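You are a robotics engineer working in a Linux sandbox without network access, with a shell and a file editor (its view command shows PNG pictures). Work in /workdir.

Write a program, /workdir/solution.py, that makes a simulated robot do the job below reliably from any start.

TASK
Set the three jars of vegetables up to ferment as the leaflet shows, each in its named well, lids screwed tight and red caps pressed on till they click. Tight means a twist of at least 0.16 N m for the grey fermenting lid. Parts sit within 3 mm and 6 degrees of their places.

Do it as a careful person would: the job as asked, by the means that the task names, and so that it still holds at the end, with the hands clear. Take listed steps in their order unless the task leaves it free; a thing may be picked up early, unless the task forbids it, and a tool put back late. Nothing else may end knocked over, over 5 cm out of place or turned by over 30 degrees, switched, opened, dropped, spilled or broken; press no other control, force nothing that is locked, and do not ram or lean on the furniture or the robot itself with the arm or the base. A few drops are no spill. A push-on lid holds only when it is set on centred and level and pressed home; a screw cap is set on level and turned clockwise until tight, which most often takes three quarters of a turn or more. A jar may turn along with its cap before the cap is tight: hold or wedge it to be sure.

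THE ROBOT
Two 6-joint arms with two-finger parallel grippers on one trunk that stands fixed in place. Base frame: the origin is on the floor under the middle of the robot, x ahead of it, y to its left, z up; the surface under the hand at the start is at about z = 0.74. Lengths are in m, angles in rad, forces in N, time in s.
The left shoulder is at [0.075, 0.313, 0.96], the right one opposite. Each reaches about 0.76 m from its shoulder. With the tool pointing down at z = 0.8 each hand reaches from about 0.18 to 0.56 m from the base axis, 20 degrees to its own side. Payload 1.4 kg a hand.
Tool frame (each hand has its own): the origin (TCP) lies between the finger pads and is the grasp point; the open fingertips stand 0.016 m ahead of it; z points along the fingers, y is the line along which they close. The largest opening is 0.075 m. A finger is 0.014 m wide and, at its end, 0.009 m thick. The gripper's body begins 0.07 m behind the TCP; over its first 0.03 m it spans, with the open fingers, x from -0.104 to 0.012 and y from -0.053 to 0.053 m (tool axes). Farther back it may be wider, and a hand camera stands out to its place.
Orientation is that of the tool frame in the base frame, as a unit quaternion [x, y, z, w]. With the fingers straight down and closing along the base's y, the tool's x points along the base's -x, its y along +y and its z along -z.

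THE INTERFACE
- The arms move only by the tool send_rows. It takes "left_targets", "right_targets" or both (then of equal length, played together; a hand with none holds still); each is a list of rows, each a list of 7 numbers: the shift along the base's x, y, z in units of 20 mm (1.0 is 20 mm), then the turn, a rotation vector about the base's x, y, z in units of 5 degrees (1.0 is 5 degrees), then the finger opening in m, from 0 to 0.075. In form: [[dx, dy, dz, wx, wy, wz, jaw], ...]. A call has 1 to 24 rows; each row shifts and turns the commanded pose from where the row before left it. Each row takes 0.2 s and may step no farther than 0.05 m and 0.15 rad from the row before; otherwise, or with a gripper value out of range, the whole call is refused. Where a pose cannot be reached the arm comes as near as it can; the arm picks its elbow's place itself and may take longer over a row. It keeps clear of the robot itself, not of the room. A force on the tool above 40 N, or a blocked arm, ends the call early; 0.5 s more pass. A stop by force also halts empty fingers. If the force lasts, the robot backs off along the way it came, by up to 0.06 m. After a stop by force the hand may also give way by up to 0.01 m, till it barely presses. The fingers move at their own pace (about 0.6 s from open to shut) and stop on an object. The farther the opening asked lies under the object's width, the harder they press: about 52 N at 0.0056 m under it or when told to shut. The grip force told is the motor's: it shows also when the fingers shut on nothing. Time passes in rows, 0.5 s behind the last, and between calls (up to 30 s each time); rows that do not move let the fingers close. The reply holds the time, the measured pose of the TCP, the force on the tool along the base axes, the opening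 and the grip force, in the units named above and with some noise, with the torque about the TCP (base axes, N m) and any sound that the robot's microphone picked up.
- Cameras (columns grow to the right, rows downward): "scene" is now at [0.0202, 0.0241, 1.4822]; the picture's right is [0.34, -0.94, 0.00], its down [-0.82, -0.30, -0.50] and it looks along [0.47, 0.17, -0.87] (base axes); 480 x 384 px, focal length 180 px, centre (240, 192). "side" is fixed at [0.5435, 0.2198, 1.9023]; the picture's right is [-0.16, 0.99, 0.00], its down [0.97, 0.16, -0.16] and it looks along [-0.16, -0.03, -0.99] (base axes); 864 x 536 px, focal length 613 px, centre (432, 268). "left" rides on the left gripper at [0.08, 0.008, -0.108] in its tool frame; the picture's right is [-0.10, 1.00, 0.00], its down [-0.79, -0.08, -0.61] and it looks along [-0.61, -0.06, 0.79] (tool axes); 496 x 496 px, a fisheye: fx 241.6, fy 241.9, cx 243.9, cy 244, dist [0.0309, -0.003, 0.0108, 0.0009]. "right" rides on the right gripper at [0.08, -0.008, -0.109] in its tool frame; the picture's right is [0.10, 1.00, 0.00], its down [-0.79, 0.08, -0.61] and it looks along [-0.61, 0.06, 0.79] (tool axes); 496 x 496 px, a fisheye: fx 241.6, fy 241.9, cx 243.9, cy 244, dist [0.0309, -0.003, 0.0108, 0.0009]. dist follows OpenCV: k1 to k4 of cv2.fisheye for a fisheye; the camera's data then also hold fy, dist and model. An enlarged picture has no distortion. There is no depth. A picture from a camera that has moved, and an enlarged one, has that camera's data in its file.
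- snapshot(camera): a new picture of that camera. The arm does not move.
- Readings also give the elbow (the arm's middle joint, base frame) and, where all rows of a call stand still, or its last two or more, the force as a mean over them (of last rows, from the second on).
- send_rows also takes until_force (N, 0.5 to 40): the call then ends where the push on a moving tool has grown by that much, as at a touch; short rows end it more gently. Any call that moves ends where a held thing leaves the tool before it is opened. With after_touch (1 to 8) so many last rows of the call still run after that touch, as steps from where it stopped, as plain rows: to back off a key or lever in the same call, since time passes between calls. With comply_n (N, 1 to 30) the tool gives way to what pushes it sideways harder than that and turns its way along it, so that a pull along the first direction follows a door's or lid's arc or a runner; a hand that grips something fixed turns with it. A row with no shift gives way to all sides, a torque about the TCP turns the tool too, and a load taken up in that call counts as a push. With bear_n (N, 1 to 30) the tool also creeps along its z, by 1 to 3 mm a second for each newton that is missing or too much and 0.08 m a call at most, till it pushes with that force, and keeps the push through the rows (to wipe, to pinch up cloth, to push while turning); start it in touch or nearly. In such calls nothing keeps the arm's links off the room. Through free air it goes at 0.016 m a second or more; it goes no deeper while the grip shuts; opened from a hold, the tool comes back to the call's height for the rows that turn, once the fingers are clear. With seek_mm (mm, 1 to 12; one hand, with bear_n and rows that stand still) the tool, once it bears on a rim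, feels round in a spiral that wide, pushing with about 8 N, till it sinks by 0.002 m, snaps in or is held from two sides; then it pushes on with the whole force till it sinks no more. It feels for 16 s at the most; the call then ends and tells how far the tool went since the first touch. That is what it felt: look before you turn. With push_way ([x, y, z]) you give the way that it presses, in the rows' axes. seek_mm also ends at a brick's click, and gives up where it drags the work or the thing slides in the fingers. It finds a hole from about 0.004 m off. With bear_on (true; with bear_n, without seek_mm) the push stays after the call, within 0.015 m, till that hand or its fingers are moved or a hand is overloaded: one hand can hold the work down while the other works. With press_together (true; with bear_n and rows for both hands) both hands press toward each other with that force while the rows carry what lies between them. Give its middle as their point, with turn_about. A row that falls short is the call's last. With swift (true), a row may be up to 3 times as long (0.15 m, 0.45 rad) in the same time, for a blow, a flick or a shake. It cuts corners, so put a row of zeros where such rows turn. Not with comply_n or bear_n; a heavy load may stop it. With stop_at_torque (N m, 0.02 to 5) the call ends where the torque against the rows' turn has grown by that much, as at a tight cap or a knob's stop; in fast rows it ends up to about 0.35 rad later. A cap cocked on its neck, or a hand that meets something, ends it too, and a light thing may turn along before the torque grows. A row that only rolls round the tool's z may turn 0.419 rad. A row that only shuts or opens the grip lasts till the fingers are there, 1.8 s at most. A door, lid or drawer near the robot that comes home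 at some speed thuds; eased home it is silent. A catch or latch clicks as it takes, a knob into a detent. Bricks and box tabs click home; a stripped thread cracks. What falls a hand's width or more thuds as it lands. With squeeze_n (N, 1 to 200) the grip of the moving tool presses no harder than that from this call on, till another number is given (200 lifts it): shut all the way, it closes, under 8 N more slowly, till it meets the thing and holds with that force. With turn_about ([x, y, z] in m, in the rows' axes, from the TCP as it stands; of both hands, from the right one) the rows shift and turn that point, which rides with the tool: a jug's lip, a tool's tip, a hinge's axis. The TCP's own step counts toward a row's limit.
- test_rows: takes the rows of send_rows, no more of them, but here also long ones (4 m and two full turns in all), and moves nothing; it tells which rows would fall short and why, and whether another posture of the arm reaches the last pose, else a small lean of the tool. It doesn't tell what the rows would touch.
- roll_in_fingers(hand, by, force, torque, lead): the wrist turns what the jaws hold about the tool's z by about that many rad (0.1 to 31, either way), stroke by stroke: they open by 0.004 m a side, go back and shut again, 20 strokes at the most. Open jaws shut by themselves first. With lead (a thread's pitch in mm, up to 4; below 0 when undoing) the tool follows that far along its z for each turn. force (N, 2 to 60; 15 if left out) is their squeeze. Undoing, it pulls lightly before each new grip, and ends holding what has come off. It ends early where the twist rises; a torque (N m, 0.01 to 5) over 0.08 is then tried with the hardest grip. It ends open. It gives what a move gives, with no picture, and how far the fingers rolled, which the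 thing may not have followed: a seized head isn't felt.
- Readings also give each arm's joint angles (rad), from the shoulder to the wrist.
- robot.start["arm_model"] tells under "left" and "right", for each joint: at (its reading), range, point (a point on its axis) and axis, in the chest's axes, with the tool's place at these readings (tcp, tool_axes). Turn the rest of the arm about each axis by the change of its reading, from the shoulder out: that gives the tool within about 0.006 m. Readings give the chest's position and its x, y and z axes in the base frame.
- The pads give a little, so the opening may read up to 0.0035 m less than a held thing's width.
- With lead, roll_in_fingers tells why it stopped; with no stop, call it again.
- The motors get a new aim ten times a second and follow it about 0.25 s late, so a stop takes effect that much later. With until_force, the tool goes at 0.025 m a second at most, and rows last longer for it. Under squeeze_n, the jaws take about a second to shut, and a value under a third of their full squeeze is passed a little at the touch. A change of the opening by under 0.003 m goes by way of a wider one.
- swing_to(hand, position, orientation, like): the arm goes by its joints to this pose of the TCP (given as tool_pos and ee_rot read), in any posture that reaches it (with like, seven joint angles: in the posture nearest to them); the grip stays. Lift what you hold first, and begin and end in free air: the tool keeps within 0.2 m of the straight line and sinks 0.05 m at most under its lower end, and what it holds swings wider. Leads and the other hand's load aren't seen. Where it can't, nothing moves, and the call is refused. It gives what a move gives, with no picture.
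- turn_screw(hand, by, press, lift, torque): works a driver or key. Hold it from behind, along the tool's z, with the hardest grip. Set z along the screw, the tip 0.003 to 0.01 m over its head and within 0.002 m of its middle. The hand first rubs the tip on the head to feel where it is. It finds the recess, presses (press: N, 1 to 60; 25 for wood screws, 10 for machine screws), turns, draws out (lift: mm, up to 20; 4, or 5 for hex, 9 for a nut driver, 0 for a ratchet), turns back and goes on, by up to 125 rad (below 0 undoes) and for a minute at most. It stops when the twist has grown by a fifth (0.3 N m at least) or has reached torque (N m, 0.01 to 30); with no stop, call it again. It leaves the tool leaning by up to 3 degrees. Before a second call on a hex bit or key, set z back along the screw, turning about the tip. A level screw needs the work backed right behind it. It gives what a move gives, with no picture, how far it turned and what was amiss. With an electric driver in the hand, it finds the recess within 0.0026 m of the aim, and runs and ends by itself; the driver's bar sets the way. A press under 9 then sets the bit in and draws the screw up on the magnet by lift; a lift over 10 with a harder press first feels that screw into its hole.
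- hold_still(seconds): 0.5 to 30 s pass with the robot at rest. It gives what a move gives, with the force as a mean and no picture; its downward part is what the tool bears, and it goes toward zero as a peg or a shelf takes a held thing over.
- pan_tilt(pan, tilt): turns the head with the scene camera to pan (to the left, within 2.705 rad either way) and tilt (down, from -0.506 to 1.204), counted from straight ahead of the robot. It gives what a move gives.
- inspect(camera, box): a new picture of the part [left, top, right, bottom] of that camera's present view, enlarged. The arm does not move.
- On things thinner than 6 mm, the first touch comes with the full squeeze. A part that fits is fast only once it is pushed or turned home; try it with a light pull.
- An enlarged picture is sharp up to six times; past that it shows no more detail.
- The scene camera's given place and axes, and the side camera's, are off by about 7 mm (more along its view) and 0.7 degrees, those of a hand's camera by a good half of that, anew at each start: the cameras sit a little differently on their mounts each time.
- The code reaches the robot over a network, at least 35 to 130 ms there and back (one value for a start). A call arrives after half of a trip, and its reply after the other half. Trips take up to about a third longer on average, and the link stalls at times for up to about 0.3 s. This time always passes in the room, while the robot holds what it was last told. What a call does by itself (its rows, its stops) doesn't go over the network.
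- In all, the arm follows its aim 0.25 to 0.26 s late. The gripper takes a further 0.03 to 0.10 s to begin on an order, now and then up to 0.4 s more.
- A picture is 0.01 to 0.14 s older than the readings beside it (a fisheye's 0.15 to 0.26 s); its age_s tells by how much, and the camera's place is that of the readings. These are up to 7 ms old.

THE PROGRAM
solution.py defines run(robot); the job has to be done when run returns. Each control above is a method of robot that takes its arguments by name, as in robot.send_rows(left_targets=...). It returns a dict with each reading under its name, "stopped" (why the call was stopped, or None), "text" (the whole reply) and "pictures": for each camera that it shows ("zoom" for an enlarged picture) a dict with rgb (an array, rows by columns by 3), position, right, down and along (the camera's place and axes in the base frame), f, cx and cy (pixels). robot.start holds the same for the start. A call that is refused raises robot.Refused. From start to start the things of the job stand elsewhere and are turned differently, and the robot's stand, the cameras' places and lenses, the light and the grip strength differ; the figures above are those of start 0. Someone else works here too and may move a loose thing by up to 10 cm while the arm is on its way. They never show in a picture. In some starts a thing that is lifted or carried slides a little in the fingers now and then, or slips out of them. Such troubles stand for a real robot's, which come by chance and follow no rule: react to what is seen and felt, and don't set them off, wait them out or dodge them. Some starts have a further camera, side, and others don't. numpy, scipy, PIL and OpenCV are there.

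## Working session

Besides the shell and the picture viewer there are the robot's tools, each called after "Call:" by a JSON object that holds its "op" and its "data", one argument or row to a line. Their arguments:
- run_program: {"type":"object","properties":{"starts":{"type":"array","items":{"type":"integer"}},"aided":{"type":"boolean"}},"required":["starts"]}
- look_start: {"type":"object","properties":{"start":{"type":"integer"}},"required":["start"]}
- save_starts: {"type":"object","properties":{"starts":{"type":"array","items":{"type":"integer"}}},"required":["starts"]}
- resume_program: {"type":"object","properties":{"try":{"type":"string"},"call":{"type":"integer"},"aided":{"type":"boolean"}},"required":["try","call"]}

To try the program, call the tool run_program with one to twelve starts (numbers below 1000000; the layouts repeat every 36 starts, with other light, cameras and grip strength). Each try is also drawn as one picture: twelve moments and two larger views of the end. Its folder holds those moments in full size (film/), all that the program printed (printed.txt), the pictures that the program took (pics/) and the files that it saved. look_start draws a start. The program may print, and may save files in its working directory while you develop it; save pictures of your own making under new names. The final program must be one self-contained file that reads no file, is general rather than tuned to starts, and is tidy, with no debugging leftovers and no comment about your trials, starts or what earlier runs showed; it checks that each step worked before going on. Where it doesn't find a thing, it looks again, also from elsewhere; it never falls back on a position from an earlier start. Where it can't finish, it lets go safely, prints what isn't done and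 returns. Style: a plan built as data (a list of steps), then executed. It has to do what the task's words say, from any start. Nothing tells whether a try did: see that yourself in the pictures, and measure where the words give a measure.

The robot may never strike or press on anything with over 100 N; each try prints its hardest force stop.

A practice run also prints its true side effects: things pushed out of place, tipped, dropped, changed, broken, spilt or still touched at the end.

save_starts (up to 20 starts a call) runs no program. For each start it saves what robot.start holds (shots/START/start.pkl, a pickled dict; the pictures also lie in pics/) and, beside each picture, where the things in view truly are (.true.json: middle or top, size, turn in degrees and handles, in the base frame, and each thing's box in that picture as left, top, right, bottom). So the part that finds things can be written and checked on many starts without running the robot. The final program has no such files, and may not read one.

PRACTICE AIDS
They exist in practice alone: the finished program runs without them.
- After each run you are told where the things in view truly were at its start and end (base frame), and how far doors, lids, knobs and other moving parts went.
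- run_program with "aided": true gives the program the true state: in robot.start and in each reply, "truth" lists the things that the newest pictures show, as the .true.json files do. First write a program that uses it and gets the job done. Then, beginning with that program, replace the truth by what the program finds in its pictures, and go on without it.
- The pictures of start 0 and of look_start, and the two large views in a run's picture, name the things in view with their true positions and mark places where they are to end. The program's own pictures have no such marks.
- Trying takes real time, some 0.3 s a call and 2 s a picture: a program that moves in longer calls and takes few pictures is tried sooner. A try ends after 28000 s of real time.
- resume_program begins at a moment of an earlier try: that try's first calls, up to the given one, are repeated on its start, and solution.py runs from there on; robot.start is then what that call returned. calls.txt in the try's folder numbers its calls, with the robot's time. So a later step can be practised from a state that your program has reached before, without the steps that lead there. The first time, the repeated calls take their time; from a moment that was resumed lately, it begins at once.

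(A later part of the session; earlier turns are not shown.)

Call:
{"op": "run_program", "data": {
  "starts": [1,3,4,5,6,7,8,9,12,15],
  "aided": true
}}

```text
start 1: the program ran to its end; ended at 644 s after 346 calls; force stops 0; side effects: none; picture: runs/021_start1/film.png
truly, at the start (base frame, m): fermenting jar stand middle [0.37, 0.265, 0.754], turned -90.0 degrees; kraut jar middle [0.449, 0.627, 0.792], turned 95.0 degrees; stoneware weight middle [0.424, 0.702, 0.755], turned -159.0 degrees; clear airlock middle [0.657, -0.016, 0.774], turned -82.0 degrees; yellow airlock float middle [0.49, 0.318, 0.755], turned 17.0 degrees; beet jar middle [0.383, 0.525, 0.792], turned 171.0 degrees; stoneware weight middle [0.291, 0.534, 0.755], turned 131.0 degrees; clear airlock middle [0.4, -0.2, 0.774], turned 3.0 degrees; yellow airlock float middle [0.468, -0.134, 0.755], turned -5.0 degrees; carrot jar middle [0.539, 0.713, 0.792], turned 138.0 degrees; stoneware weight middle [0.348, 0.642, 0.755], turned -25.0 degrees; clear airlock middle [0.342, -0.116, 0.774], turned 47.0 degrees; yellow airlock float middle [0.566, -0.199, 0.755], turned 170.0 degrees; grey fermenting lid middle [0.492, 0.444, 0.754], turned 9.0 degrees; red airlock cap middle [0.469, 0.251, 0.746], turned -18.0 degrees; grey fermenting lid middle [0.601, 0.603, 0.754], turned -46.0 degrees
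truly, at the end (base frame, m): fermenting jar stand middle [0.37, 0.265, 0.754], turned -90.0 degrees; kraut jar middle [0.371, 0.366, 0.802], turned 119.0 degrees; stoneware weight middle [0.371, 0.164, 0.837], turned 126.0 degrees; clear airlock middle [0.657, -0.016, 0.774], turned -82.0 degrees; yellow airlock float middle [0.49, 0.318, 0.755], turned 17.0 degrees; beet jar middle [0.371, 0.267, 0.802], turned 131.0 degrees; stoneware weight middle [0.37, 0.267, 0.837], turned 74.0 degrees; clear airlock middle [0.4, -0.2, 0.774], turned 3.0 degrees; yellow airlock float middle [0.468, -0.134, 0.755], turned -5.0 degrees; carrot jar middle [0.372, 0.163, 0.802], turned 79.0 degrees; stoneware weight middle [0.371, 0.366, 0.837], turned -17.0 degrees; clear airlock middle [0.342, -0.116, 0.774], turned 47.0 degrees; yellow airlock float middle [0.566, -0.199, 0.755], turned 170.0 degrees; grey fermenting lid middle [0.371, 0.366, 0.86], turned 108.0 degrees; red airlock cap middle [0.469, 0.251, 0.746], turned -18.0 degrees; grey fermenting lid middle [0.601, 0.603, 0.754], turned -46.0 degrees
lid for the kraut: the lid does not go onto the jar
lid for the kraut: there is no room to turn the lid
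lid for the kraut: there is no room to turn the lid
lid for the kraut: there is no room to turn the lid
lid for the kraut: the left arm did not get where it should
lid for the kraut: the left arm did not get where it should
lid for the kraut: the left arm did not get where it should
lid for the kraut: the left arm did not get where it should
lid for the beet: the left arm did not get where it should
lid for the beet: the left arm did not get where it should
lid for the beet: the left arm did not get where it should
lid for the beet: the left arm did not get where it should
lid for the beet: the left arm did not get where it should
lid for the beet: the left arm did not get where it should
lid for the beet: the left arm did not get where it should
lid for the beet: the left arm did not get where it should
lid for the carrot: the left arm did not get where it should
lid for the carrot: the left arm did not get where it should
lid for the carrot: the left arm did not get where it should
lid for the carrot: the left arm did not get where it should
lid for the carrot: the left arm did not get where it should
lid for the carrot: the left arm did not get where it should
lid for the carrot: the left arm did not get where it should
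lid for the carrot: the left arm did not get where it should
make room: the left arm did not get where it should
make room: the left arm did not get where it should
make room: the left arm did not get where it should
make room: the left arm did not get where it should
make room: the left arm did not get where it should
make room: the left arm did not get where it should
make room: the left arm did not get where it should
make room: the left arm did not get where it should
look round: the left arm did not get where it should
look round: the left arm did not get where it should
look round: the left arm did not get where it should
look round: the left arm did not get where it should
look round: the left arm did not get where it should
look round: the left arm did not get where it should
look round: the left arm did not get where it should
look round: the left arm did not get where it should
clearing the left hand: the left arm did not get where it should
clearing the left hand: the left arm did not get where it should
clearing the left hand: the left arm did not get where it should
undone 12

start 3: the program ran to its end; ended at 1137 s after 630 calls; force stops 0; side effects: none; picture: runs/021_start3/film.png
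truly, at the start (base frame, m): fermenting jar stand middle [0.317, 0.125, 0.754], turned -89.0 degrees; kraut jar middle [0.331, 0.601, 0.792], turned 139.0 degrees; stoneware weight middle [0.398, 0.396, 0.755], turned 26.0 degrees; clear airlock middle [0.264, -0.323, 0.774], turned -114.0 degrees; yellow airlock float middle [0.642, -0.121, 0.755], turned -20.0 degrees; beet jar middle [0.283, 0.511, 0.792], turned -2.0 degrees; stoneware weight middle [0.248, 0.35, 0.755], turned -6.0 degrees; clear airlock middle [0.511, -0.363, 0.774], turned 25.0 degrees; yellow airlock float middle [0.591, -0.159, 0.755], turned -63.0 degrees; carrot jar middle [0.607, 0.459, 0.792], turned 26.0 degrees; stoneware weight middle [0.51, 0.545, 0.755], turned 119.0 degrees; clear airlock middle [0.271, -0.217, 0.774], turned -17.0 degrees; yellow airlock float middle [0.539, -0.155, 0.755], turned 67.0 degrees; grey fermenting lid middle [0.486, 0.412, 0.754], turned 8.0 degrees; red airlock cap middle [0.346, -0.075, 0.746], turned 91.0 degrees; grey fermenting lid middle [0.456, 0.125, 0.754], turned 84.0 degrees
truly, at the end (base frame, m): fermenting jar stand middle [0.317, 0.126, 0.754], turned -89.0 degrees; kraut jar middle [0.313, 0.226, 0.802], turned 31.0 degrees; clear airlock middle [0.318, 0.027, 0.889], turned -70.0 degrees; yellow airlock float middle [0.318, 0.027, 0.895], turned 0.0 degrees; beet jar middle [0.316, 0.125, 0.802], turned -123.0 degrees; stoneware weight middle [0.318, 0.028, 0.837], turned -171.0 degrees; clear airlock middle [0.315, 0.125, 0.889], turned 93.0 degrees; yellow airlock float middle [0.315, 0.125, 0.895], turned -18.0 degrees; carrot jar middle [0.318, 0.027, 0.802], turned -64.0 degrees; stoneware weight middle [0.314, 0.225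, 0.837], turned 31.0 degrees; clear airlock middle [0.313, 0.226, 0.889], turned 35.0 degrees; yellow airlock float middle [0.313, 0.226, 0.895], turned 105.0 degrees; grey fermenting lid middle [0.313, 0.226, 0.856], turned -67.0 degrees; red airlock cap middle [0.315, 0.125, 0.92], turned 94.0 degrees; grey fermenting lid middle [0.316, 0.125, 0.856], turned 31.0 degrees; red airlock cap middle [0.313, 0.226, 0.92], turned 90.0 degrees
float for the kraut: the float is not where it was
float for the kraut: the float is not where it was
undone 0

start 4: the program ran to its end; ended at 587 s after 355 calls; force stops 0; side effects: none; picture: runs/021_start4/film.png
truly, at the start (base frame, m): fermenting jar stand middle [0.37, 0.165, 0.754], turned -90.0 degrees; kraut jar middle [0.462, 0.512, 0.792], turned 173.0 degrees; stoneware weight middle [0.372, 0.364, 0.755], turned 78.0 degrees; clear airlock middle [0.529, 0.026, 0.774], turned -43.0 degrees; yellow airlock float middle [0.302, -0.2, 0.755], turned -74.0 degrees; beet jar middle [0.476, 0.401, 0.792], turned 146.0 degrees; stoneware weight middle [0.278, 0.228, 0.755], turned 104.0 degrees; clear airlock middle [0.7, -0.105, 0.774], turned 41.0 degrees; yellow airlock float middle [0.386, -0.285, 0.755], turned -20.0 degrees; carrot jar middle [0.384, 0.607, 0.792], turned 141.0 degrees; stoneware weight middle [0.358, 0.465, 0.755], turned -120.0 degrees; clear airlock middle [0.628, -0.128, 0.774], turned 144.0 degrees; yellow airlock float middle [0.465, -0.188, 0.755], turned 137.0 degrees; grey fermenting lid middle [0.588, 0.46, 0.754], turned -177.0 degrees; red airlock cap middle [0.356, -0.048, 0.746], turned -8.0 degrees; grey fermenting lid middle [0.473, 0.141, 0.754],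 turned -109.0 degrees
truly, at the end (base frame, m): fermenting jar stand middle [0.37, 0.165, 0.754], turned -90.0 degrees; kraut jar middle [0.509, 0.458, 0.769], turned -140.0 degrees; stoneware weight middle [0.367, 0.165, 0.837], turned 53.0 degrees; clear airlock middle [0.529, 0.026, 0.774], turned -43.0 degrees; yellow airlock float middle [0.302, -0.2, 0.755], turned -74.0 degrees; beet jar middle [0.368, 0.165, 0.802], turned -174.0 degrees; stoneware weight middle [0.278, 0.228, 0.755], turned 104.0 degrees; clear airlock middle [0.7, -0.105, 0.774], turned 41.0 degrees; yellow airlock float middle [0.386, -0.285, 0.755], turned -20.0 degrees; carrot jar middle [0.369, 0.066, 0.802], turned 63.0 degrees; stoneware weight middle [0.368, 0.067, 0.837], turned 176.0 degrees; clear airlock middle [0.628, -0.128, 0.774], turned 144.0 degrees; yellow airlock float middle [0.465, -0.188, 0.755], turned 137.0 degrees; grey fermenting lid middle [0.588, 0.46, 0.754], turned -177.0 degrees; red airlock cap middle [0.356, -0.048, 0.746], turned -8.0 degrees; grey fermenting lid middle [0.473, 0.141, 0.754], turned -109.0 degrees
jar for the kraut: no jar is within reach
jar for the kraut: no jar is within reach
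jar for the kraut: no jar is within reach
jar for the kraut: no jar is within reach
jar for the kraut: no jar is within reach
jar for the kraut: no jar is within reach
jar for the kraut: no jar is within reach
jar for the kraut: no jar is within reach
jar for the carrot: a jar is not where it was
weight for the beet: the weight does not go onto the jar
lid for the beet: there is no room to turn the lid
lid for the beet: there is no room to turn the lid
lid for the beet: there is no room to turn the lid
lid for the beet: there is no room to turn the lid
lid for the beet: the left arm did not get where it should
lid for the beet: the left arm did not get where it should
lid for the beet: the left arm did not get where it should
lid for the beet: the left arm did not get where it should
lid for the carrot: the left arm did not get where it should
lid for the carrot: the left arm did not get where it should
lid for the carrot: the left arm did not get where it should
lid for the carrot: the left arm did not get where it should
lid for the carrot: the left arm did not get where it should
lid for the carrot: the left arm did not get where it should
lid for the carrot: the left arm did not get where it should
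lid for the carrot: the left arm did not get where it should
make room: the left arm did not get where it should
make room: the left arm did not get where it should
make room: the left arm did not get where it should
make room: the left arm did not get where it should
make room: the left arm did not get where it should
make room: the left arm did not get where it should
make room: the left arm did not get where it should
make room: the left arm did not get where it should
look round: the left arm did not get where it should
look round: the left arm did not get where it should
look round: the left arm did not get where it should
look round: the left arm did not get where it should
look round: the left arm did not get where it should
look round: the left arm did not get where it should
look round: the left arm did not get where it should
look round: the left arm did not get where it should
clearing the left hand: the left arm did not get where it should
clearing the left hand: the left arm did not get where it should
clearing the left hand: the left arm did not get where it should
undone 14

start 5: the program ran to its end; ended at 1324 s after 719 calls; force stops 0; side effects: none; picture: runs/021_start5/film.png
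truly, at the start (base frame, m): fermenting jar stand middle [0.359, 0.192, 0.754], turned -89.0 degrees; kraut jar middle [0.3, 0.587, 0.792], turned 154.0 degrees; stoneware weight middle [0.293, 0.463, 0.755], turned 65.0 degrees; clear airlock middle [0.395, -0.081, 0.757], turned -98.0 degrees; yellow airlock float middle [0.388, -0.121, 0.755], turned 95.0 degrees; beet jar middle [0.53, 0.641, 0.792], turned 72.0 degrees; stoneware weight middle [0.371, 0.685, 0.755], turned -158.0 degrees; clear airlock middle [0.407, -0.272, 0.774], turned 39.0 degrees; yellow airlock float middle [0.248, -0.121, 0.755], turned 175.0 degrees; carrot jar middle [0.412, 0.533, 0.792], turned 104.0 degrees; stoneware weight middle [0.292, 0.388, 0.755], turned -153.0 degrees; clear airlock middle [0.311, -0.171, 0.774], turned -158.0 degrees; yellow airlock float middle [0.517, -0.267, 0.755], turned 55.0 degrees; grey fermenting lid middle [0.413, 0.41, 0.754], turned -54.0 degrees; red airlock cap middle [0.262, 0.056, 0.746], turned -11.0 degrees; grey fermenting lid middle [0.479, 0.192, 0.754], turned 34.0 degrees
truly, at the end (base frame, m): fermenting jar stand middle [0.359, 0.192, 0.754], turned -89.0 degrees; kraut jar middle [0.355, 0.292, 0.802], turned 60.0 degrees; stoneware weight middle [0.355, 0.293, 0.837], turned -13.0 degrees; clear airlock middle [0.363, 0.092, 0.889], turned -159.0 degrees; yellow airlock float middle [0.357, 0.194, 0.895], turned 134.0 degrees; beet jar middle [0.358, 0.193, 0.802], turned -18.0 degrees; stoneware weight middle [0.358, 0.193, 0.837], turned 93.0 degrees; clear airlock middle [0.358, 0.194, 0.889], turned 126.0 degrees; yellow airlock float middle [0.354, 0.293, 0.895], turned -120.0 degrees; carrot jar middle [0.363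, 0.093, 0.802], turned 45.0 degrees; stoneware weight middle [0.363, 0.092, 0.837], turned -133.0 degrees; clear airlock middle [0.355, 0.292, 0.889], turned -98.0 degrees; yellow airlock float middle [0.365, 0.092, 0.895], turned 105.0 degrees; grey fermenting lid middle [0.355, 0.292, 0.856], turned -109.0 degrees; red airlock cap middle [0.355, 0.292, 0.92], turned 52.0 degrees; grey fermenting lid middle [0.363, 0.093, 0.856], turned 128.0 degrees
weight for the carrot: the weight does not go onto the jar
lid for the carrot: there is no room to turn the lid
undone 0

start 6: the program ran to its end; ended at 1161 s after 654 calls; force stops 0; side effects: ferment lid2 on the floor; picture: runs/021_start6/film.png
truly, at the start (base frame, m): fermenting jar stand middle [0.442, 0.196, 0.754], turned -85.0 degrees; kraut jar middle [0.42, 0.572, 0.792], turned 98.0 degrees; stoneware weight middle [0.567, 0.438, 0.755], turned 56.0 degrees; clear airlock middle [0.407, -0.016, 0.774], turned 74.0 degrees; yellow airlock float middle [0.661, -0.096, 0.755], turned -124.0 degrees; beet jar middle [0.42, 0.444, 0.792], turned -113.0 degrees; stoneware weight middle [0.647, 0.553, 0.755], turned -56.0 degrees; clear airlock middle [0.474, -0.171, 0.774], turned 66.0 degrees; yellow airlock float middle [0.367, -0.213, 0.755], turned 136.0 degrees; carrot jar middle [0.531, 0.541, 0.792], turned 34.0 degrees; stoneware weight middle [0.333, 0.628, 0.755], turned -96.0 degrees; clear airlock middle [0.49, 0.002, 0.774], turned 8.0 degrees; yellow airlock float middle [0.404, -0.161, 0.755], turned 1.0 degrees; grey fermenting lid middle [0.575, 0.322, 0.754], turned -68.0 degrees; red airlock cap middle [0.31, 0.136, 0.746], turned -46.0 degrees; grey fermenting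 lid middle [0.58, 0.161, 0.754], turned 19.0 degrees
truly, at the end (base frame, m): fermenting jar stand middle [0.442, 0.196, 0.754], turned -85.0 degrees; kraut jar middle [0.435, 0.298, 0.802], turned 19.0 degrees; stoneware weight middle [0.441, 0.198, 0.837], turned -15.0 degrees; clear airlock middle [0.434, 0.298, 0.889], turned 116.0 degrees; yellow airlock float middle [0.661, -0.096, 0.755], turned -124.0 degrees; beet jar middle [0.442, 0.197, 0.802], turned 170.0 degrees; stoneware weight middle [0.453, 0.096, 0.837], turned -4.0 degrees; clear airlock middle [0.474, -0.171, 0.774], turned 66.0 degrees; yellow airlock float middle [0.442, 0.196, 0.895], turned 179.0 degrees; carrot jar middle [0.452, 0.095, 0.802], turned 84.0 degrees; stoneware weight middle [0.434, 0.297, 0.837], turned 173.0 degrees; clear airlock middle [0.442, 0.197, 0.889], turned 27.0 degrees; yellow airlock float middle [0.433, 0.298, 0.895], turned 53.0 degrees; grey fermenting lid middle [0.435, 0.298, 0.856], turned -98.0 degrees; red airlock cap middle [0.442, 0.197, 0.92], turned -28.0 degrees; grey fermenting lid middle [0.442, 0.197, 0.856], turned 8.0 degrees
lid for the carrot: the lid does not go onto the jar
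lid for the carrot: there is no room to turn the lid
lid for the carrot: there is no room to turn the lid
lid for the carrot: there is no room to turn the lid
lid for the carrot: there is no room to turn the lid
lid for the carrot: the fingers shut to 0.0633 m on the lid
lid for the carrot: the fingers shut to 0.0498 m on the lid
lid for the carrot: the fingers shut to 0.0499 m on the lid
undone 4

start 7: the program ran to its end; ended at 1191 s after 684 calls; force stops 0; side effects: none; picture: runs/021_start7/film.png
truly, at the start (base frame, m): fermenting jar stand middle [0.42, 0.115, 0.754], turned -90.0 degrees; kraut jar middle [0.389, 0.363, 0.792], turned -11.0 degrees; stoneware weight middle [0.499, 0.341, 0.755], turned -177.0 degrees; clear airlock middle [0.49, -0.162, 0.774], turned 45.0 degrees; yellow airlock float middle [0.607, -0.035, 0.755], turned 105.0 degrees; beet jar middle [0.59, 0.352, 0.792], turned -163.0 degrees; stoneware weight middle [0.544, 0.441, 0.755], turned -29.0 degrees; clear airlock middle [0.41, -0.361, 0.774], turned -36.0 degrees; yellow airlock float middle [0.455, -0.212, 0.755], turned -92.0 degrees; carrot jar middle [0.706, 0.41, 0.792], turned 52.0 degrees; stoneware weight middle [0.619, 0.507, 0.755], turned 16.0 degrees; clear airlock middle [0.533, -0.016, 0.774], turned -3.0 degrees; yellow airlock float middle [0.431, -0.159, 0.755], turned 89.0 degrees; grey fermenting lid middle [0.537, 0.251, 0.754], turned -138.0 degrees; red airlock cap middle [0.319, 0.207, 0.746], turned 127.0 degrees; grey fermenting lid middle [0.399, -0.097, 0.754], turned -78.0 degrees
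truly, at the end (base frame, m): fermenting jar stand middle [0.42, 0.115, 0.754], turned -90.0 degrees; kraut jar middle [0.419, 0.216, 0.802], turned -77.0 degrees; stoneware weight middle [0.418, 0.217, 0.837], turned 122.0 degrees; clear airlock middle [0.419, 0.117, 0.889], turned 64.0 degrees; yellow airlock float middle [0.419, 0.118, 0.895], turned 109.0 degrees; beet jar middle [0.419, 0.117, 0.802], turned 122.0 degrees; stoneware weight middle [0.419, 0.117, 0.837], turned -114.0 degrees; clear airlock middle [0.421, 0.015, 0.889], turned 25.0 degrees; yellow airlock float middle [0.42, 0.014, 0.895], turned -62.0 degrees; carrot jar middle [0.421, 0.015, 0.802], turned 68.0 degrees; stoneware weight middle [0.421, 0.014, 0.837], turned 21.0 degrees; clear airlock middle [0.419, 0.216, 0.889], turned 17.0 degrees; yellow airlock float middle [0.418, 0.214, 0.895], turned 130.0 degrees; grey fermenting lid middle [0.419, 0.117, 0.856], turned 166.0 degrees; red airlock cap middle [0.419, 0.216, 0.92], turned -136.0 degrees; grey fermenting lid middle [0.419, 0.216, 0.856], turned -84.0 degrees
jar for the carrot: the jar does not go onto the well
lid for the carrot: the lid does not go onto the jar
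undone 0

start 8: the program ran to its end; ended at 1648 s after 774 calls; force stops 0; side effects: none; picture: runs/021_start8/film.png
truly, at the start (base frame, m): fermenting jar stand middle [0.313, 0.157, 0.754], turned 88.0 degrees; kraut jar middle [0.389, 0.633, 0.792], turned -68.0 degrees; stoneware weight middle [0.284, 0.37, 0.755], turned 26.0 degrees; clear airlock middle [0.641, -0.174, 0.774], turned 20.0 degrees; yellow airlock float middle [0.341, -0.04, 0.755], turned -59.0 degrees; beet jar middle [0.563, 0.501, 0.792], turned -60.0 degrees; stoneware weight middle [0.495, 0.332, 0.755], turned 83.0 degrees; clear airlock middle [0.483, 0.138, 0.774], turned 165.0 degrees; yellow airlock float middle [0.384, -0.258, 0.755], turned -166.0 degrees; carrot jar middle [0.362, 0.426, 0.792], turned -90.0 degrees; stoneware weight middle [0.472, 0.495, 0.755], turned 44.0 degrees; clear airlock middle [0.566, -0.293, 0.774], turned -158.0 degrees; yellow airlock float middle [0.31, -0.366, 0.755], turned -9.0 degrees; grey fermenting lid middle [0.447, 0.233, 0.754], turned -142.0 degrees; red airlock cap middle [0.481, 0.015, 0.746], turned 79.0 degrees; grey fermenting lid middle [0.342, -0.147, 0.754], turned 67.0 degrees
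truly, at the end (base frame, m): fermenting jar stand middle [0.313, 0.157, 0.754], turned 88.0 degrees; kraut jar middle [0.389, 0.633, 0.792], turned -68.0 degrees; stoneware weight middle [0.284, 0.37, 0.755], turned 26.0 degrees; clear airlock middle [0.641, -0.174, 0.774], turned 20.0 degrees; yellow airlock float middle [0.341, -0.04, 0.755], turned -59.0 degrees; beet jar middle [0.563, 0.501, 0.792], turned -60.0 degrees; stoneware weight middle [0.495, 0.332, 0.755], turned 83.0 degrees; clear airlock middle [0.483, 0.138, 0.774], turned 165.0 degrees; yellow airlock float middle [0.384, -0.258, 0.755], turned -166.0 degrees; carrot jar middle [0.362, 0.426, 0.792], turned -90.0 degrees; stoneware weight middle [0.472, 0.495, 0.755], turned 44.0 degrees; clear airlock middle [0.566, -0.293, 0.774], turned -158.0 degrees; yellow airlock float middle [0.31, -0.366, 0.755], turned -9.0 degrees; grey fermenting lid middle [0.447, 0.233, 0.754], turned -142.0 degrees; red airlock cap middle [0.481, 0.015, 0.746], turned 79.0 degrees; grey fermenting lid middle [0.342, -0.147, 0.754], turned 67.0 degrees
make room: the jar is not where it was
make room: the jar is not where it was
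jar for the kraut: no jar is to be seen
jar for the kraut: the jar is not where it was
jar for the kraut: no jar is to be seen
jar for the kraut: no jar is to be seen
jar for the kraut: no jar is to be seen
jar for the kraut: the jar is not where it was
jar for the kraut: the jar is not where it was
jar for the kraut: the jar is not where it was
jar for the beet: no jar is to be seen
jar for the beet: no jar is to be seen
jar for the beet: no jar is to be seen
jar for the beet: no jar is to be seen
jar for the beet: no jar is to be seen
jar for the beet: no jar is to be seen
jar for the beet: no jar is to be seen
jar for the beet: no jar is to be seen
jar for the carrot: no jar is to be seen
jar for the carrot: no jar is to be seen
jar for the carrot: no jar is to be seen
jar for the carrot: no jar is to be seen
jar for the carrot: no jar is to be seen
jar for the carrot: no jar is to be seen
jar for the carrot: no jar is to be seen
jar for the carrot: no jar is to be seen
make room: the jar is not where it was
make room: the jar is not where it was
undone 18

start 9: the program ran to its end; ended at 1523 s after 809 calls; force stops 3, the hardest at 43 N; side effects: none; picture: runs/021_start9/film.png
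truly, at the start (base frame, m): fermenting jar stand middle [0.482, 0.117, 0.754], turned -89.0 degrees; kraut jar middle [0.748, 0.387, 0.792], turned 84.0 degrees; stoneware weight middle [0.388, 0.282, 0.755], turned 90.0 degrees; clear airlock middle [0.607, 0.147, 0.774], turned -28.0 degrees; yellow airlock float middle [0.576, 0.096, 0.755], turned 84.0 degrees; beet jar middle [0.536, 0.366, 0.792], turned -84.0 degrees; stoneware weight middle [0.579, 0.275, 0.755], turned -59.0 degrees; clear airlock middle [0.797, -0.182, 0.774], turned -80.0 degrees; yellow airlock float middle [0.527, -0.22, 0.755], turned 117.0 degrees; carrot jar middle [0.632, 0.375, 0.792], turned 86.0 degrees; stoneware weight middle [0.419, 0.592, 0.755], turned -129.0 degrees; clear airlock middle [0.578, -0.399, 0.774], turned 151.0 degrees; yellow airlock float middle [0.392, -0.327, 0.755], turned 135.0 degrees; grey fermenting lid middle [0.518, 0.586, 0.754], turned 103.0 degrees; red airlock cap middle [0.733, -0.185, 0.746], turned 105.0 degrees; grey fermenting lid middle [0.476, -0.14, 0.754], turned -14.0 degrees
truly, at the end (base frame, m): fermenting jar stand middle [0.489, 0.115, 0.754], turned -87.0 degrees; kraut jar middle [0.482, 0.216, 0.802], turned 11.0 degrees; stoneware weight middle [0.398, 0.436, 0.768], turned 114.0 degrees; clear airlock middle [0.482, 0.216, 0.889], turned -30.0 degrees; yellow airlock float middle [0.482, 0.215, 0.895], turned 65.0 degrees; beet jar middle [0.455, 0.143, 0.796], turned -129.0 degrees; stoneware weight middle [0.482, 0.217, 0.837], turned -105.0 degrees; clear airlock middle [0.589, 0.005, 0.757], turned -68.0 degrees; yellow airlock float middle [0.527, -0.22, 0.755], turned 117.0 degrees; carrot jar middle [0.366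, 0.424, 0.769], turned 116.0 degrees; stoneware weight middle [0.428, 0.164, 0.795], turned 51.0 degrees; clear airlock middle [0.578, -0.399, 0.774], turned 151.0 degrees; yellow airlock float middle [0.392, -0.327, 0.755], turned 135.0 degrees; grey fermenting lid middle [0.482, 0.216, 0.856], turned 21.0 degrees; red airlock cap middle [0.733, -0.185, 0.746], turned 105.0 degrees; grey fermenting lid middle [0.413, 0.177, 0.796], turned 51.0 degrees
jar for the kraut: the jar sits 1.8 mm aside, 2.7 mm high and leans 1 degrees
lid for the carrot: the left arm was stopped: stopped in row 10 (left hand): the force on the tool passed its limit at 40 N (the readings are from after the stop); the commanded pose is now the measured one
lid for the carrot: the lid does not go onto the jar
lid for the carrot: the left arm was stopped: stopped in row 13 (left hand): the force on the tool passed its limit at 40 N (the readings are from after the stop); the commanded pose is now the measured one
lid for the carrot: the left arm was stopped: stopped in row 9 (left hand): the force on the tool passed its limit at 43 N (the readings are from after the stop); the commanded pose is now the measured one
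lid for the carrot: the lid does not stand where it was set
lid for the carrot: no lid is to be seen
lid for the carrot: no lid is to be seen
lid for the carrot: no lid is to be seen
airlock for the beet: the airlock is not on the lid
airlock for the beet: no airlock is within reach
airlock for the beet: no airlock is within reach
airlock for the beet: no airlock is within reach
airlock for the beet: no airlock is within reach
airlock for the beet: no airlock is within reach
airlock for the beet: no airlock is within reach
airlock for the beet: no airlock is within reach
undone 7

start 12: the program ran to its end; ended at 1335 s after 742 calls; force stops 0; side effects: none; picture: runs/021_start12/film.png
truly, at the start (base frame, m): fermenting jar stand middle [0.397, 0.183, 0.754], turned -69.0 degrees; kraut jar middle [0.678, 0.562, 0.792], turned 103.0 degrees; stoneware weight middle [0.433, 0.447, 0.755], turned -96.0 degrees; clear airlock middle [0.569, -0.011, 0.774], turned 93.0 degrees; yellow airlock float middle [0.347, -0.284, 0.755], turned -101.0 degrees; beet jar middle [0.505, 0.44, 0.792], turned -99.0 degrees; stoneware weight middle [0.487, 0.622, 0.755], turned -82.0 degrees; clear airlock middle [0.378, -0.128, 0.774], turned -175.0 degrees; yellow airlock float middle [0.558, 0.098, 0.755], turned -65.0 degrees; carrot jar middle [0.593, 0.394, 0.792], turned 1.0 degrees; stoneware weight middle [0.417, 0.382, 0.755], turned -176.0 degrees; clear airlock middle [0.44, -0.113, 0.774], turned 75.0 degrees; yellow airlock float middle [0.426, -0.236, 0.755], turned 113.0 degrees; grey fermenting lid middle [0.415, 0.541, 0.754], turned -113.0 degrees; red airlock cap middle [0.579, 0.197, 0.746], turned -160.0 degrees; grey fermenting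 lid middle [0.783, 0.373, 0.754], turned 28.0 degrees
truly, at the end (base frame, m): fermenting jar stand middle [0.397, 0.183, 0.754], turned -69.0 degrees; kraut jar middle [0.36, 0.277, 0.802], turned 2.0 degrees; stoneware weight middle [0.4, 0.183, 0.837], turned 176.0 degrees; clear airlock middle [0.43, 0.091, 0.889], turned 79.0 degrees; yellow airlock float middle [0.429, 0.091, 0.895], turned -56.0 degrees; beet jar middle [0.399, 0.182, 0.802], turned 180.0 degrees; stoneware weight middle [0.429, 0.092, 0.837], turned 167.0 degrees; clear airlock middle [0.36, 0.277, 0.889], turned -112.0 degrees; yellow airlock float middle [0.36, 0.277, 0.895], turned -48.0 degrees; carrot jar middle [0.429, 0.091, 0.802], turned -81.0 degrees; stoneware weight middle [0.359, 0.278, 0.837], turned 125.0 degrees; clear airlock middle [0.399, 0.182, 0.889], turned 106.0 degrees; yellow airlock float middle [0.399, 0.18, 0.895], turned -21.0 degrees; grey fermenting lid middle [0.36, 0.277, 0.856], turned 166.0 degrees; red airlock cap middle [0.36, 0.277, 0.92], turned -153.0 degrees; grey fermenting lid middle [0.429, 0.091, 0.856], turned -44.0 degrees
lid for the carrot: the lid is not between the fingers
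float for the beet: the left arm was stopped: stopped in row 4 (left hand): the held thing left the tool; the commanded pose is now the measured one
float for the beet: the left arm did not get where it should
float for the beet: the left arm did not get where it should
float for the beet: the left arm did not get where it should
float for the beet: the left arm did not get where it should
float for the beet: the fingers shut to 0.0320 m on the float
float for the beet: the fingers shut to 0.0324 m on the float
float for the beet: the fingers shut to 0.0325 m on the float
undone 2

start 15: the program ran to its end; ended at 1052 s after 609 calls; force stops 0; side effects: none; picture: runs/021_start15/film.png
truly, at the start (base frame, m): fermenting jar stand middle [0.424, 0.257, 0.754], turned -92.0 degrees; kraut jar middle [0.416, 0.545, 0.792], turned -159.0 degrees; stoneware weight middle [0.41, 0.467, 0.755], turned -93.0 degrees; clear airlock middle [0.697, -0.043, 0.774], turned -133.0 degrees; yellow airlock float middle [0.585, -0.177, 0.755], turned -121.0 degrees; beet jar middle [0.576, 0.465, 0.792], turned 150.0 degrees; stoneware weight middle [0.492, 0.527, 0.755], turned -2.0 degrees; clear airlock middle [0.713, -0.17, 0.774], turned -147.0 degrees; yellow airlock float middle [0.639, -0.129, 0.755], turned 24.0 degrees; carrot jar middle [0.763, 0.562, 0.792], turned -21.0 degrees; stoneware weight middle [0.452, 0.669, 0.755], turned -156.0 degrees; clear airlock middle [0.353, -0.008, 0.774], turned -138.0 degrees; yellow airlock float middle [0.398, 0.056, 0.755], turned -171.0 degrees; grey fermenting lid middle [0.557, 0.353, 0.754], turned -20.0 degrees; red airlock cap middle [0.33, 0.242, 0.746], turned 73.0 degrees; grey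 fermenting lid middle [0.53, 0.181, 0.754], turned -153.0 degrees
truly, at the end (base frame, m): fermenting jar stand middle [0.423, 0.257, 0.754], turned -92.0 degrees; kraut jar middle [0.425, 0.356, 0.802], turned 133.0 degrees; stoneware weight middle [0.424, 0.357, 0.837], turned -151.0 degrees; clear airlock middle [0.422, 0.256, 0.889], turned -98.0 degrees; yellow airlock float middle [0.422, 0.257, 0.895], turned -99.0 degrees; beet jar middle [0.423, 0.256, 0.802], turned 86.0 degrees; stoneware weight middle [0.422, 0.256, 0.837], turned -76.0 degrees; clear airlock middle [0.713, -0.17, 0.774], turned -147.0 degrees; yellow airlock float middle [0.639, -0.129, 0.755], turned 24.0 degrees; carrot jar middle [0.419, 0.159, 0.802], turned -97.0 degrees; stoneware weight middle [0.419, 0.16, 0.837], turned 100.0 degrees; clear airlock middle [0.425, 0.355, 0.889], turned -84.0 degrees; yellow airlock float middle [0.425, 0.356, 0.895], turned -127.0 degrees; grey fermenting lid middle [0.423, 0.256, 0.856], turned -119.0 degrees; red airlock cap middle [0.422, 0.256, 0.92], turned -176.0 degrees; grey fermenting lid middle [0.419, 0.159, 0.856], turned 98.0 degrees
airlock for the beet: a airlock is not where it was
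airlock for the carrot: no airlock is within reach
airlock for the carrot: no airlock is within reach
airlock for the carrot: no airlock is within reach
airlock for the carrot: no airlock is within reach
airlock for the carrot: no airlock is within reach
airlock for the carrot: no airlock is within reach
airlock for the carrot: no airlock is within reach
airlock for the carrot: no airlock is within reach
undone 3
```

```bash
cd /workdir/dev; sort -n /tmp/mem.txt | tail -1; python sm.py 021 | awk '{k=$0; gsub(/try [0-9]+ call [0-9]+/,"",k); if(k!=p) print; p=k}' | grep -v "did not get where\|no jar is to be seen\|^  *LOSE jar.*zzz" | cut -c1-210 | awk '/start8/{s=1} /start9/{s=0} !s || /UNDONE/'
```

```text
2978
== 021_start1
   lid kraut  try 0 call 194 | Hindered('the lid does not go onto the jar') at ['fit:2001', 'lower_in:1888']
   lid kraut  try 1 call 230 | Hindered('there is no room to turn the lid') at ['fit:2002', 'drive_home:1936', 'screw_down:1898', 'stroke:1487']
      TEXT 291 left hand out of reach, approached as far as the arm can: row 4 (row 4: joint 6 at its end (1 is at the shoulder); short by 0.002 m and 0.052 rad)
   lid kraut  try 3 call 283 | Hindered('there is no room to turn the lid') at ['fit:2002', 'drive_home:1936', 'screw_down:1898', 'stroke:1487']
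      TEXT 306 left hand out of reach, approached as far as the arm can: row 24 (row 24: joint 6 at its end (1 is at the shoulder); short by 0.015 m and 0.105 rad)
      TEXT 307 left hand out of reach, approached as far as the arm can: row 1 (row 1: joint 6 at its end (1 is at the shoulder); short by 0.013 m and 0.087 rad)
      TEXT 308 left hand out of reach, approached as far as the arm can: row 2 (row 2: joint 6 at its end (1 is at the shoulder); short by 0.019 m and 0.017 rad)
   END kraut jar est[2.0 2.5 0.6] | lid est[0.1 0.1 1.8] true[0.0 0.0 58.0] t0
   END carrot jar est[1.5 -1.6 0.4]
   UNDONE ['lid for the kraut', 'lid for the beet', 'lid for the carrot', 'airlock for the kraut', 'airlock for the beet', 'airlock for the carrot', 'float for the kraut', 'float for the beet', 'float fo
== 021_start3
      LOSE float [533.5 -155.9 755.0]
   float kraut  try 0 call 425 | Moved('the float is not where it was') at ['fit:1987', 'fetch:1975', 'pick:1795', 'check_loose:1740']
      LOSE float [533.3 -156.0 754.9]
   float kraut  try 1 call 428 | Moved('the float is not where it was') at ['fit:1987', 'fetch:1975', 'pick:1795', 'check_loose:1740']
   END kraut jar est[-1.8 1.0 0.9]
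   UNDONE [] calls 630 cpu 226 wall 2258
== 021_start4
   jar kraut  try 0 call 12 | Trouble('no jar is within reach') at ['fit:1987', 'fetch:1979']
   jar carrot  try 0 call 105 | Trouble('a jar is not where it was') at ['fit:1987', 'fetch:1975', 'pick:1795', 'check_loose:1744']
   weight beet  try 0 call 141 | Hindered('the weight does not go onto the jar') at ['fit:2001', 'lower_in:1888']
   lid beet  try 0 call 212 | Hindered('there is no room to turn the lid') at ['fit:2002', 'drive_home:1936', 'screw_down:1898', 'stroke:1487']
      LOSE jar [493.2 517.2 769.0]
      TEXT 251 left hand out of reach, approached as far as the arm can: row 10 (row 10: joint 6 at its end (1 is at the shoulder); short by 0.001 m and 0.087 rad)
   lid beet  try 1 call 243 | Hindered('there is no room to turn the lid') at ['fit:2002', 'drive_home:1936', 'screw_down:1898', 'stroke:1487']
      TEXT 302 left hand out of reach, approached as far as the arm can: row 5 (row 5: joint 6 at its end (1 is at the shoulder); short by 0.001 m and 0.087 rad)
   lid beet  try 3 call 292 | Hindered('there is no room to turn the lid') at ['fit:2002', 'drive_home:1936', 'screw_down:1898', 'stroke:1487']
      TEXT 325 left hand out of reach, approached as far as the arm can: row 2 (row 2: joint 4 at its end (1 is at the shoulder); short by 0.003 m and 0.052 rad)
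   END beet lid est[-0.2 0.1 2.9]
   UNDONE ['jar for the kraut', 'weight for the kraut', 'lid for the kraut', 'lid for the beet', 'lid for the carrot', 'airlock for the kraut', 'airlock for the beet', 'airlock for the carrot', 'float fo
== 021_start5
   weight carrot  try 0 call 150 | Hindered('the weight does not go onto the jar') at ['fit:2001', 'lower_in:1888']
   lid carrot  try 0 call 311 | Hindered('there is no room to turn the lid') at ['fit:2002', 'drive_home:1936', 'screw_down:1898', 'stroke:1487']
   UNDONE [] calls 719 cpu 252 wall 2550
== 021_start6
   lid carrot  try 0 call 288 | Hindered('the lid does not go onto the jar') at ['fit:2001', 'lower_in:1888']
   lid carrot  try 1 call 341 | Hindered('there is no room to turn the lid') at ['fit:2002', 'drive_home:1936', 'screw_down:1898', 'stroke:1487']
      TEXT 415 left hand out of reach, approached as far as the arm can: row 4 (row 4: joint 6 at its end (1 is at the shoulder); short by 0.002 m and 0.052 rad)
   lid carrot  try 4 call 407 | Hindered('there is no room to turn the lid') at ['fit:2002', 'drive_home:1936', 'screw_down:1898', 'stroke:1487']
      TEXT 436 left hand out of reach, approached as far as the arm can: row 1 (row 1: joint 6 at its end (1 is at the shoulder); short by 0.004 m and 0.052 rad)
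   lid carrot  try 5 call 429 | Hindered('the fingers shut to 0.0633 m on the lid') at ['fit:1987', 'fetch:1975', 'pick:1804', 'take_up:1813']
      TEXT 445 left hand out of reach, approached as far as the arm can: row 1 (row 1: the arm can't take that pose from this posture; short by 0.0 m and 0.052 rad)
      TEXT 447 heard: thud, thud
   lid carrot  try 6 call 456 | Hindered('the fingers shut to 0.0498 m on the lid') at ['fit:1987', 'fetch:1975', 'pick:1804', 'take_up:1813']
   lid carrot  try 7 call 480 | Hindered('the fingers shut to 0.0499 m on the lid') at ['fit:1987', 'fetch:1975', 'pick:1804', 'take_up:1813']
   END kraut jar est[1.4 2.1 0.6]
   END carrot weight est[1.4 0.1 -1.7] true[1.0 1.0 35.0] t0 | lid est[-0.1 0.1 3.1]
   UNDONE ['lid for the carrot', 'airlock for the carrot', 'float for the carrot', 'cap for the carrot'] calls 654 cpu 249 wall 2347
== 021_start7
   jar carrot  try 0 call 65 | Hindered('the jar does not go onto the well') at ['fit:2001', 'lower_in:1888']
   lid carrot  try 0 call 303 | Hindered('the lid does not go onto the jar') at ['fit:2001', 'lower_in:1888']
   END kraut jar est[-2.0 1.4 0.7] | weight est[1.7 -1.1 -3.3] true[-1.0 1.0 35.0] t0 | float est[-0.3 -2.1 -0.2] true[-1.0 -2.0 6.0] t0
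   END beet jar est[-1.8 1.5 0.5]
   UNDONE [] calls 684 cpu 224 wall 2325
   UNDONE ['jar for the kraut', 'jar for the beet', 'jar for the carrot', 'weight for the kraut', 'weight for the beet', 'weight for the carrot', 'lid for the kraut', 'lid for the beet', 'lid for the car
== 021_start9
   jar kraut  try 0 call 12 | Moved('the jar sits 1.8 mm aside, 2.7 mm high and leans 1 degrees') at ['fit:2006', 'check_seat:1776']
      TEXT 397 stopped in row 10 (left hand): the force on the tool passed its limit at 40 N (the readings are from after the stop); the commanded pose is now the mea
   lid carrot  try 0 call 334 | Hindered('the left arm was stopped: stopped in row 10 (left hand): the force on the tool passed its limit at 40 N (the readings are from after the stop); the commanded pose is no
   lid carrot  try 1 call 398 | Hindered('the lid does not go onto the jar') at ['fit:2001', 'lower_in:1888']
      TEXT 430 stopped in row 13 (left hand): the force on the tool passed its limit at 40 N (the readings are from after the stop); the commanded pose is now the mea
   lid carrot  try 2 call 428 | Hindered('the left arm was stopped: stopped in row 13 (left hand): the force on the tool passed its limit at 40 N (the readings are from after the stop); the commanded pose is no
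      TEXT 434 stopped in row 9 (left hand): the force on the tool passed its limit at 43 N (the readings are from after the stop); the commanded pose is now the meas
   lid carrot  try 3 call 432 | Hindered('the left arm was stopped: stopped in row 9 (left hand): the force on the tool passed its limit at 43 N (the readings are from after the stop); the commanded pose is now
      LOSE lid [412.3 436.1 753.9]
   lid carrot  try 4 call 436 | Trouble('the lid does not stand where it was set') at ['fit:1986', 'put_down:1858', 'set_on_table:1852']
      SURVEY missing ['lid']
   lid carrot  try 5 call 487 | Trouble('no lid is to be seen') at ['fit:1987', 'fetch:1971']
      SURVEY missing ['lid']
   lid carrot  try 6 call 498 | Trouble('no lid is to be seen') at ['fit:1987', 'fetch:1971']
      SURVEY missing ['lid']
   lid carrot  try 7 call 506 | Trouble('no lid is to be seen') at ['fit:1987', 'fetch:1971']
      SURVEY missing ['lid']
      TEXT 624 heard: thud
      LOSE airlock [490.1 108.8 888.7]
   airlock beet  try 0 call 576 | Trouble('the airlock is not on the lid') at ['fit:2006', 'check_seat:1772']
      SURVEY missing ['lid', 'airlock']
   airlock beet  try 1 call 689 | Trouble('no airlock is within reach') at ['fit:1987', 'fetch:1979']
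      SURVEY missing ['lid']
   airlock beet  try 2 call 700 | Trouble('no airlock is within reach') at ['fit:1987', 'fetch:1979']
      SURVEY missing ['lid']
   airlock beet  try 3 call 708 | Trouble('no airlock is within reach') at ['fit:1987', 'fetch:1979']
      SURVEY missing ['lid']
   airlock beet  try 4 call 716 | Trouble('no airlock is within reach') at ['fit:1987', 'fetch:1979']
      SURVEY missing ['lid']
   airlock beet  try 5 call 724 | Trouble('no airlock is within reach') at ['fit:1987', 'fetch:1979']
      SURVEY missing ['lid']
   airlock beet  try 6 call 732 | Trouble('no airlock is within reach') at ['fit:1987', 'fetch:1979']
      SURVEY missing ['lid']
   airlock beet  try 7 call 740 | Trouble('no airlock is within reach') at ['fit:1987', 'fetch:1979']
      SURVEY missing ['lid']
   UNDONE ['lid for the carrot', 'airlock for the beet', 'airlock for the carrot', 'float for the beet', 'float for the carrot', 'cap for the beet', 'cap for the carrot'] calls 809 cpu 368 wall 2797
== 021_start12
      LOSE lid [780.1 368.3 753.6]
   lid carrot  try 0 call 294 | Trouble('the lid is not between the fingers') at ['fit:1987', 'fetch:1975', 'pick:1802']
      TEXT 523 stopped in row 4 (left hand): the held thing left the tool; the commanded pose is now the measured one
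   float beet  try 0 call 492 | Hindered('the left arm was stopped: stopped in row 4 (left hand): the held thing left the tool; the commanded pose is now the measured one') at ['fit:2005', 'rise:1257', 'glide:1
   float beet  try 5 call 598 | Hindered('the fingers shut to 0.0320 m on the float') at ['fit:1987', 'fetch:1975', 'pick:1804', 'take_up:1813']
   float beet  try 6 call 616 | Hindered('the fingers shut to 0.0324 m on the float') at ['fit:1987', 'fetch:1975', 'pick:1804', 'take_up:1813']
   float beet  try 7 call 637 | Hindered('the fingers shut to 0.0325 m on the float') at ['fit:1987', 'fetch:1975', 'pick:1804', 'take_up:1813']
   END beet float est[-0.1 -2.4 -0.4] true[0.0 -2.0 6.0] t0
   END carrot jar est[-1.3 1.9 0.6] | weight est[-0.8 1.8 -12.7] true[0.0 1.0 35.0] t0
   UNDONE ['float for the beet', 'cap for the beet'] calls 742 cpu 286 wall 2610
== 021_start15
   airlock beet  try 0 call 353 | Trouble('a airlock is not where it was') at ['fit:1987', 'fetch:1975', 'pick:1795', 'check_loose:1744']
   airlock carrot  try 0 call 418 | Trouble('no airlock is within reach') at ['fit:1987', 'fetch:1979']
   UNDONE ['airlock for the carrot', 'float for the carrot', 'cap for the carrot'] calls 609 cpu 252 wall 2175
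```

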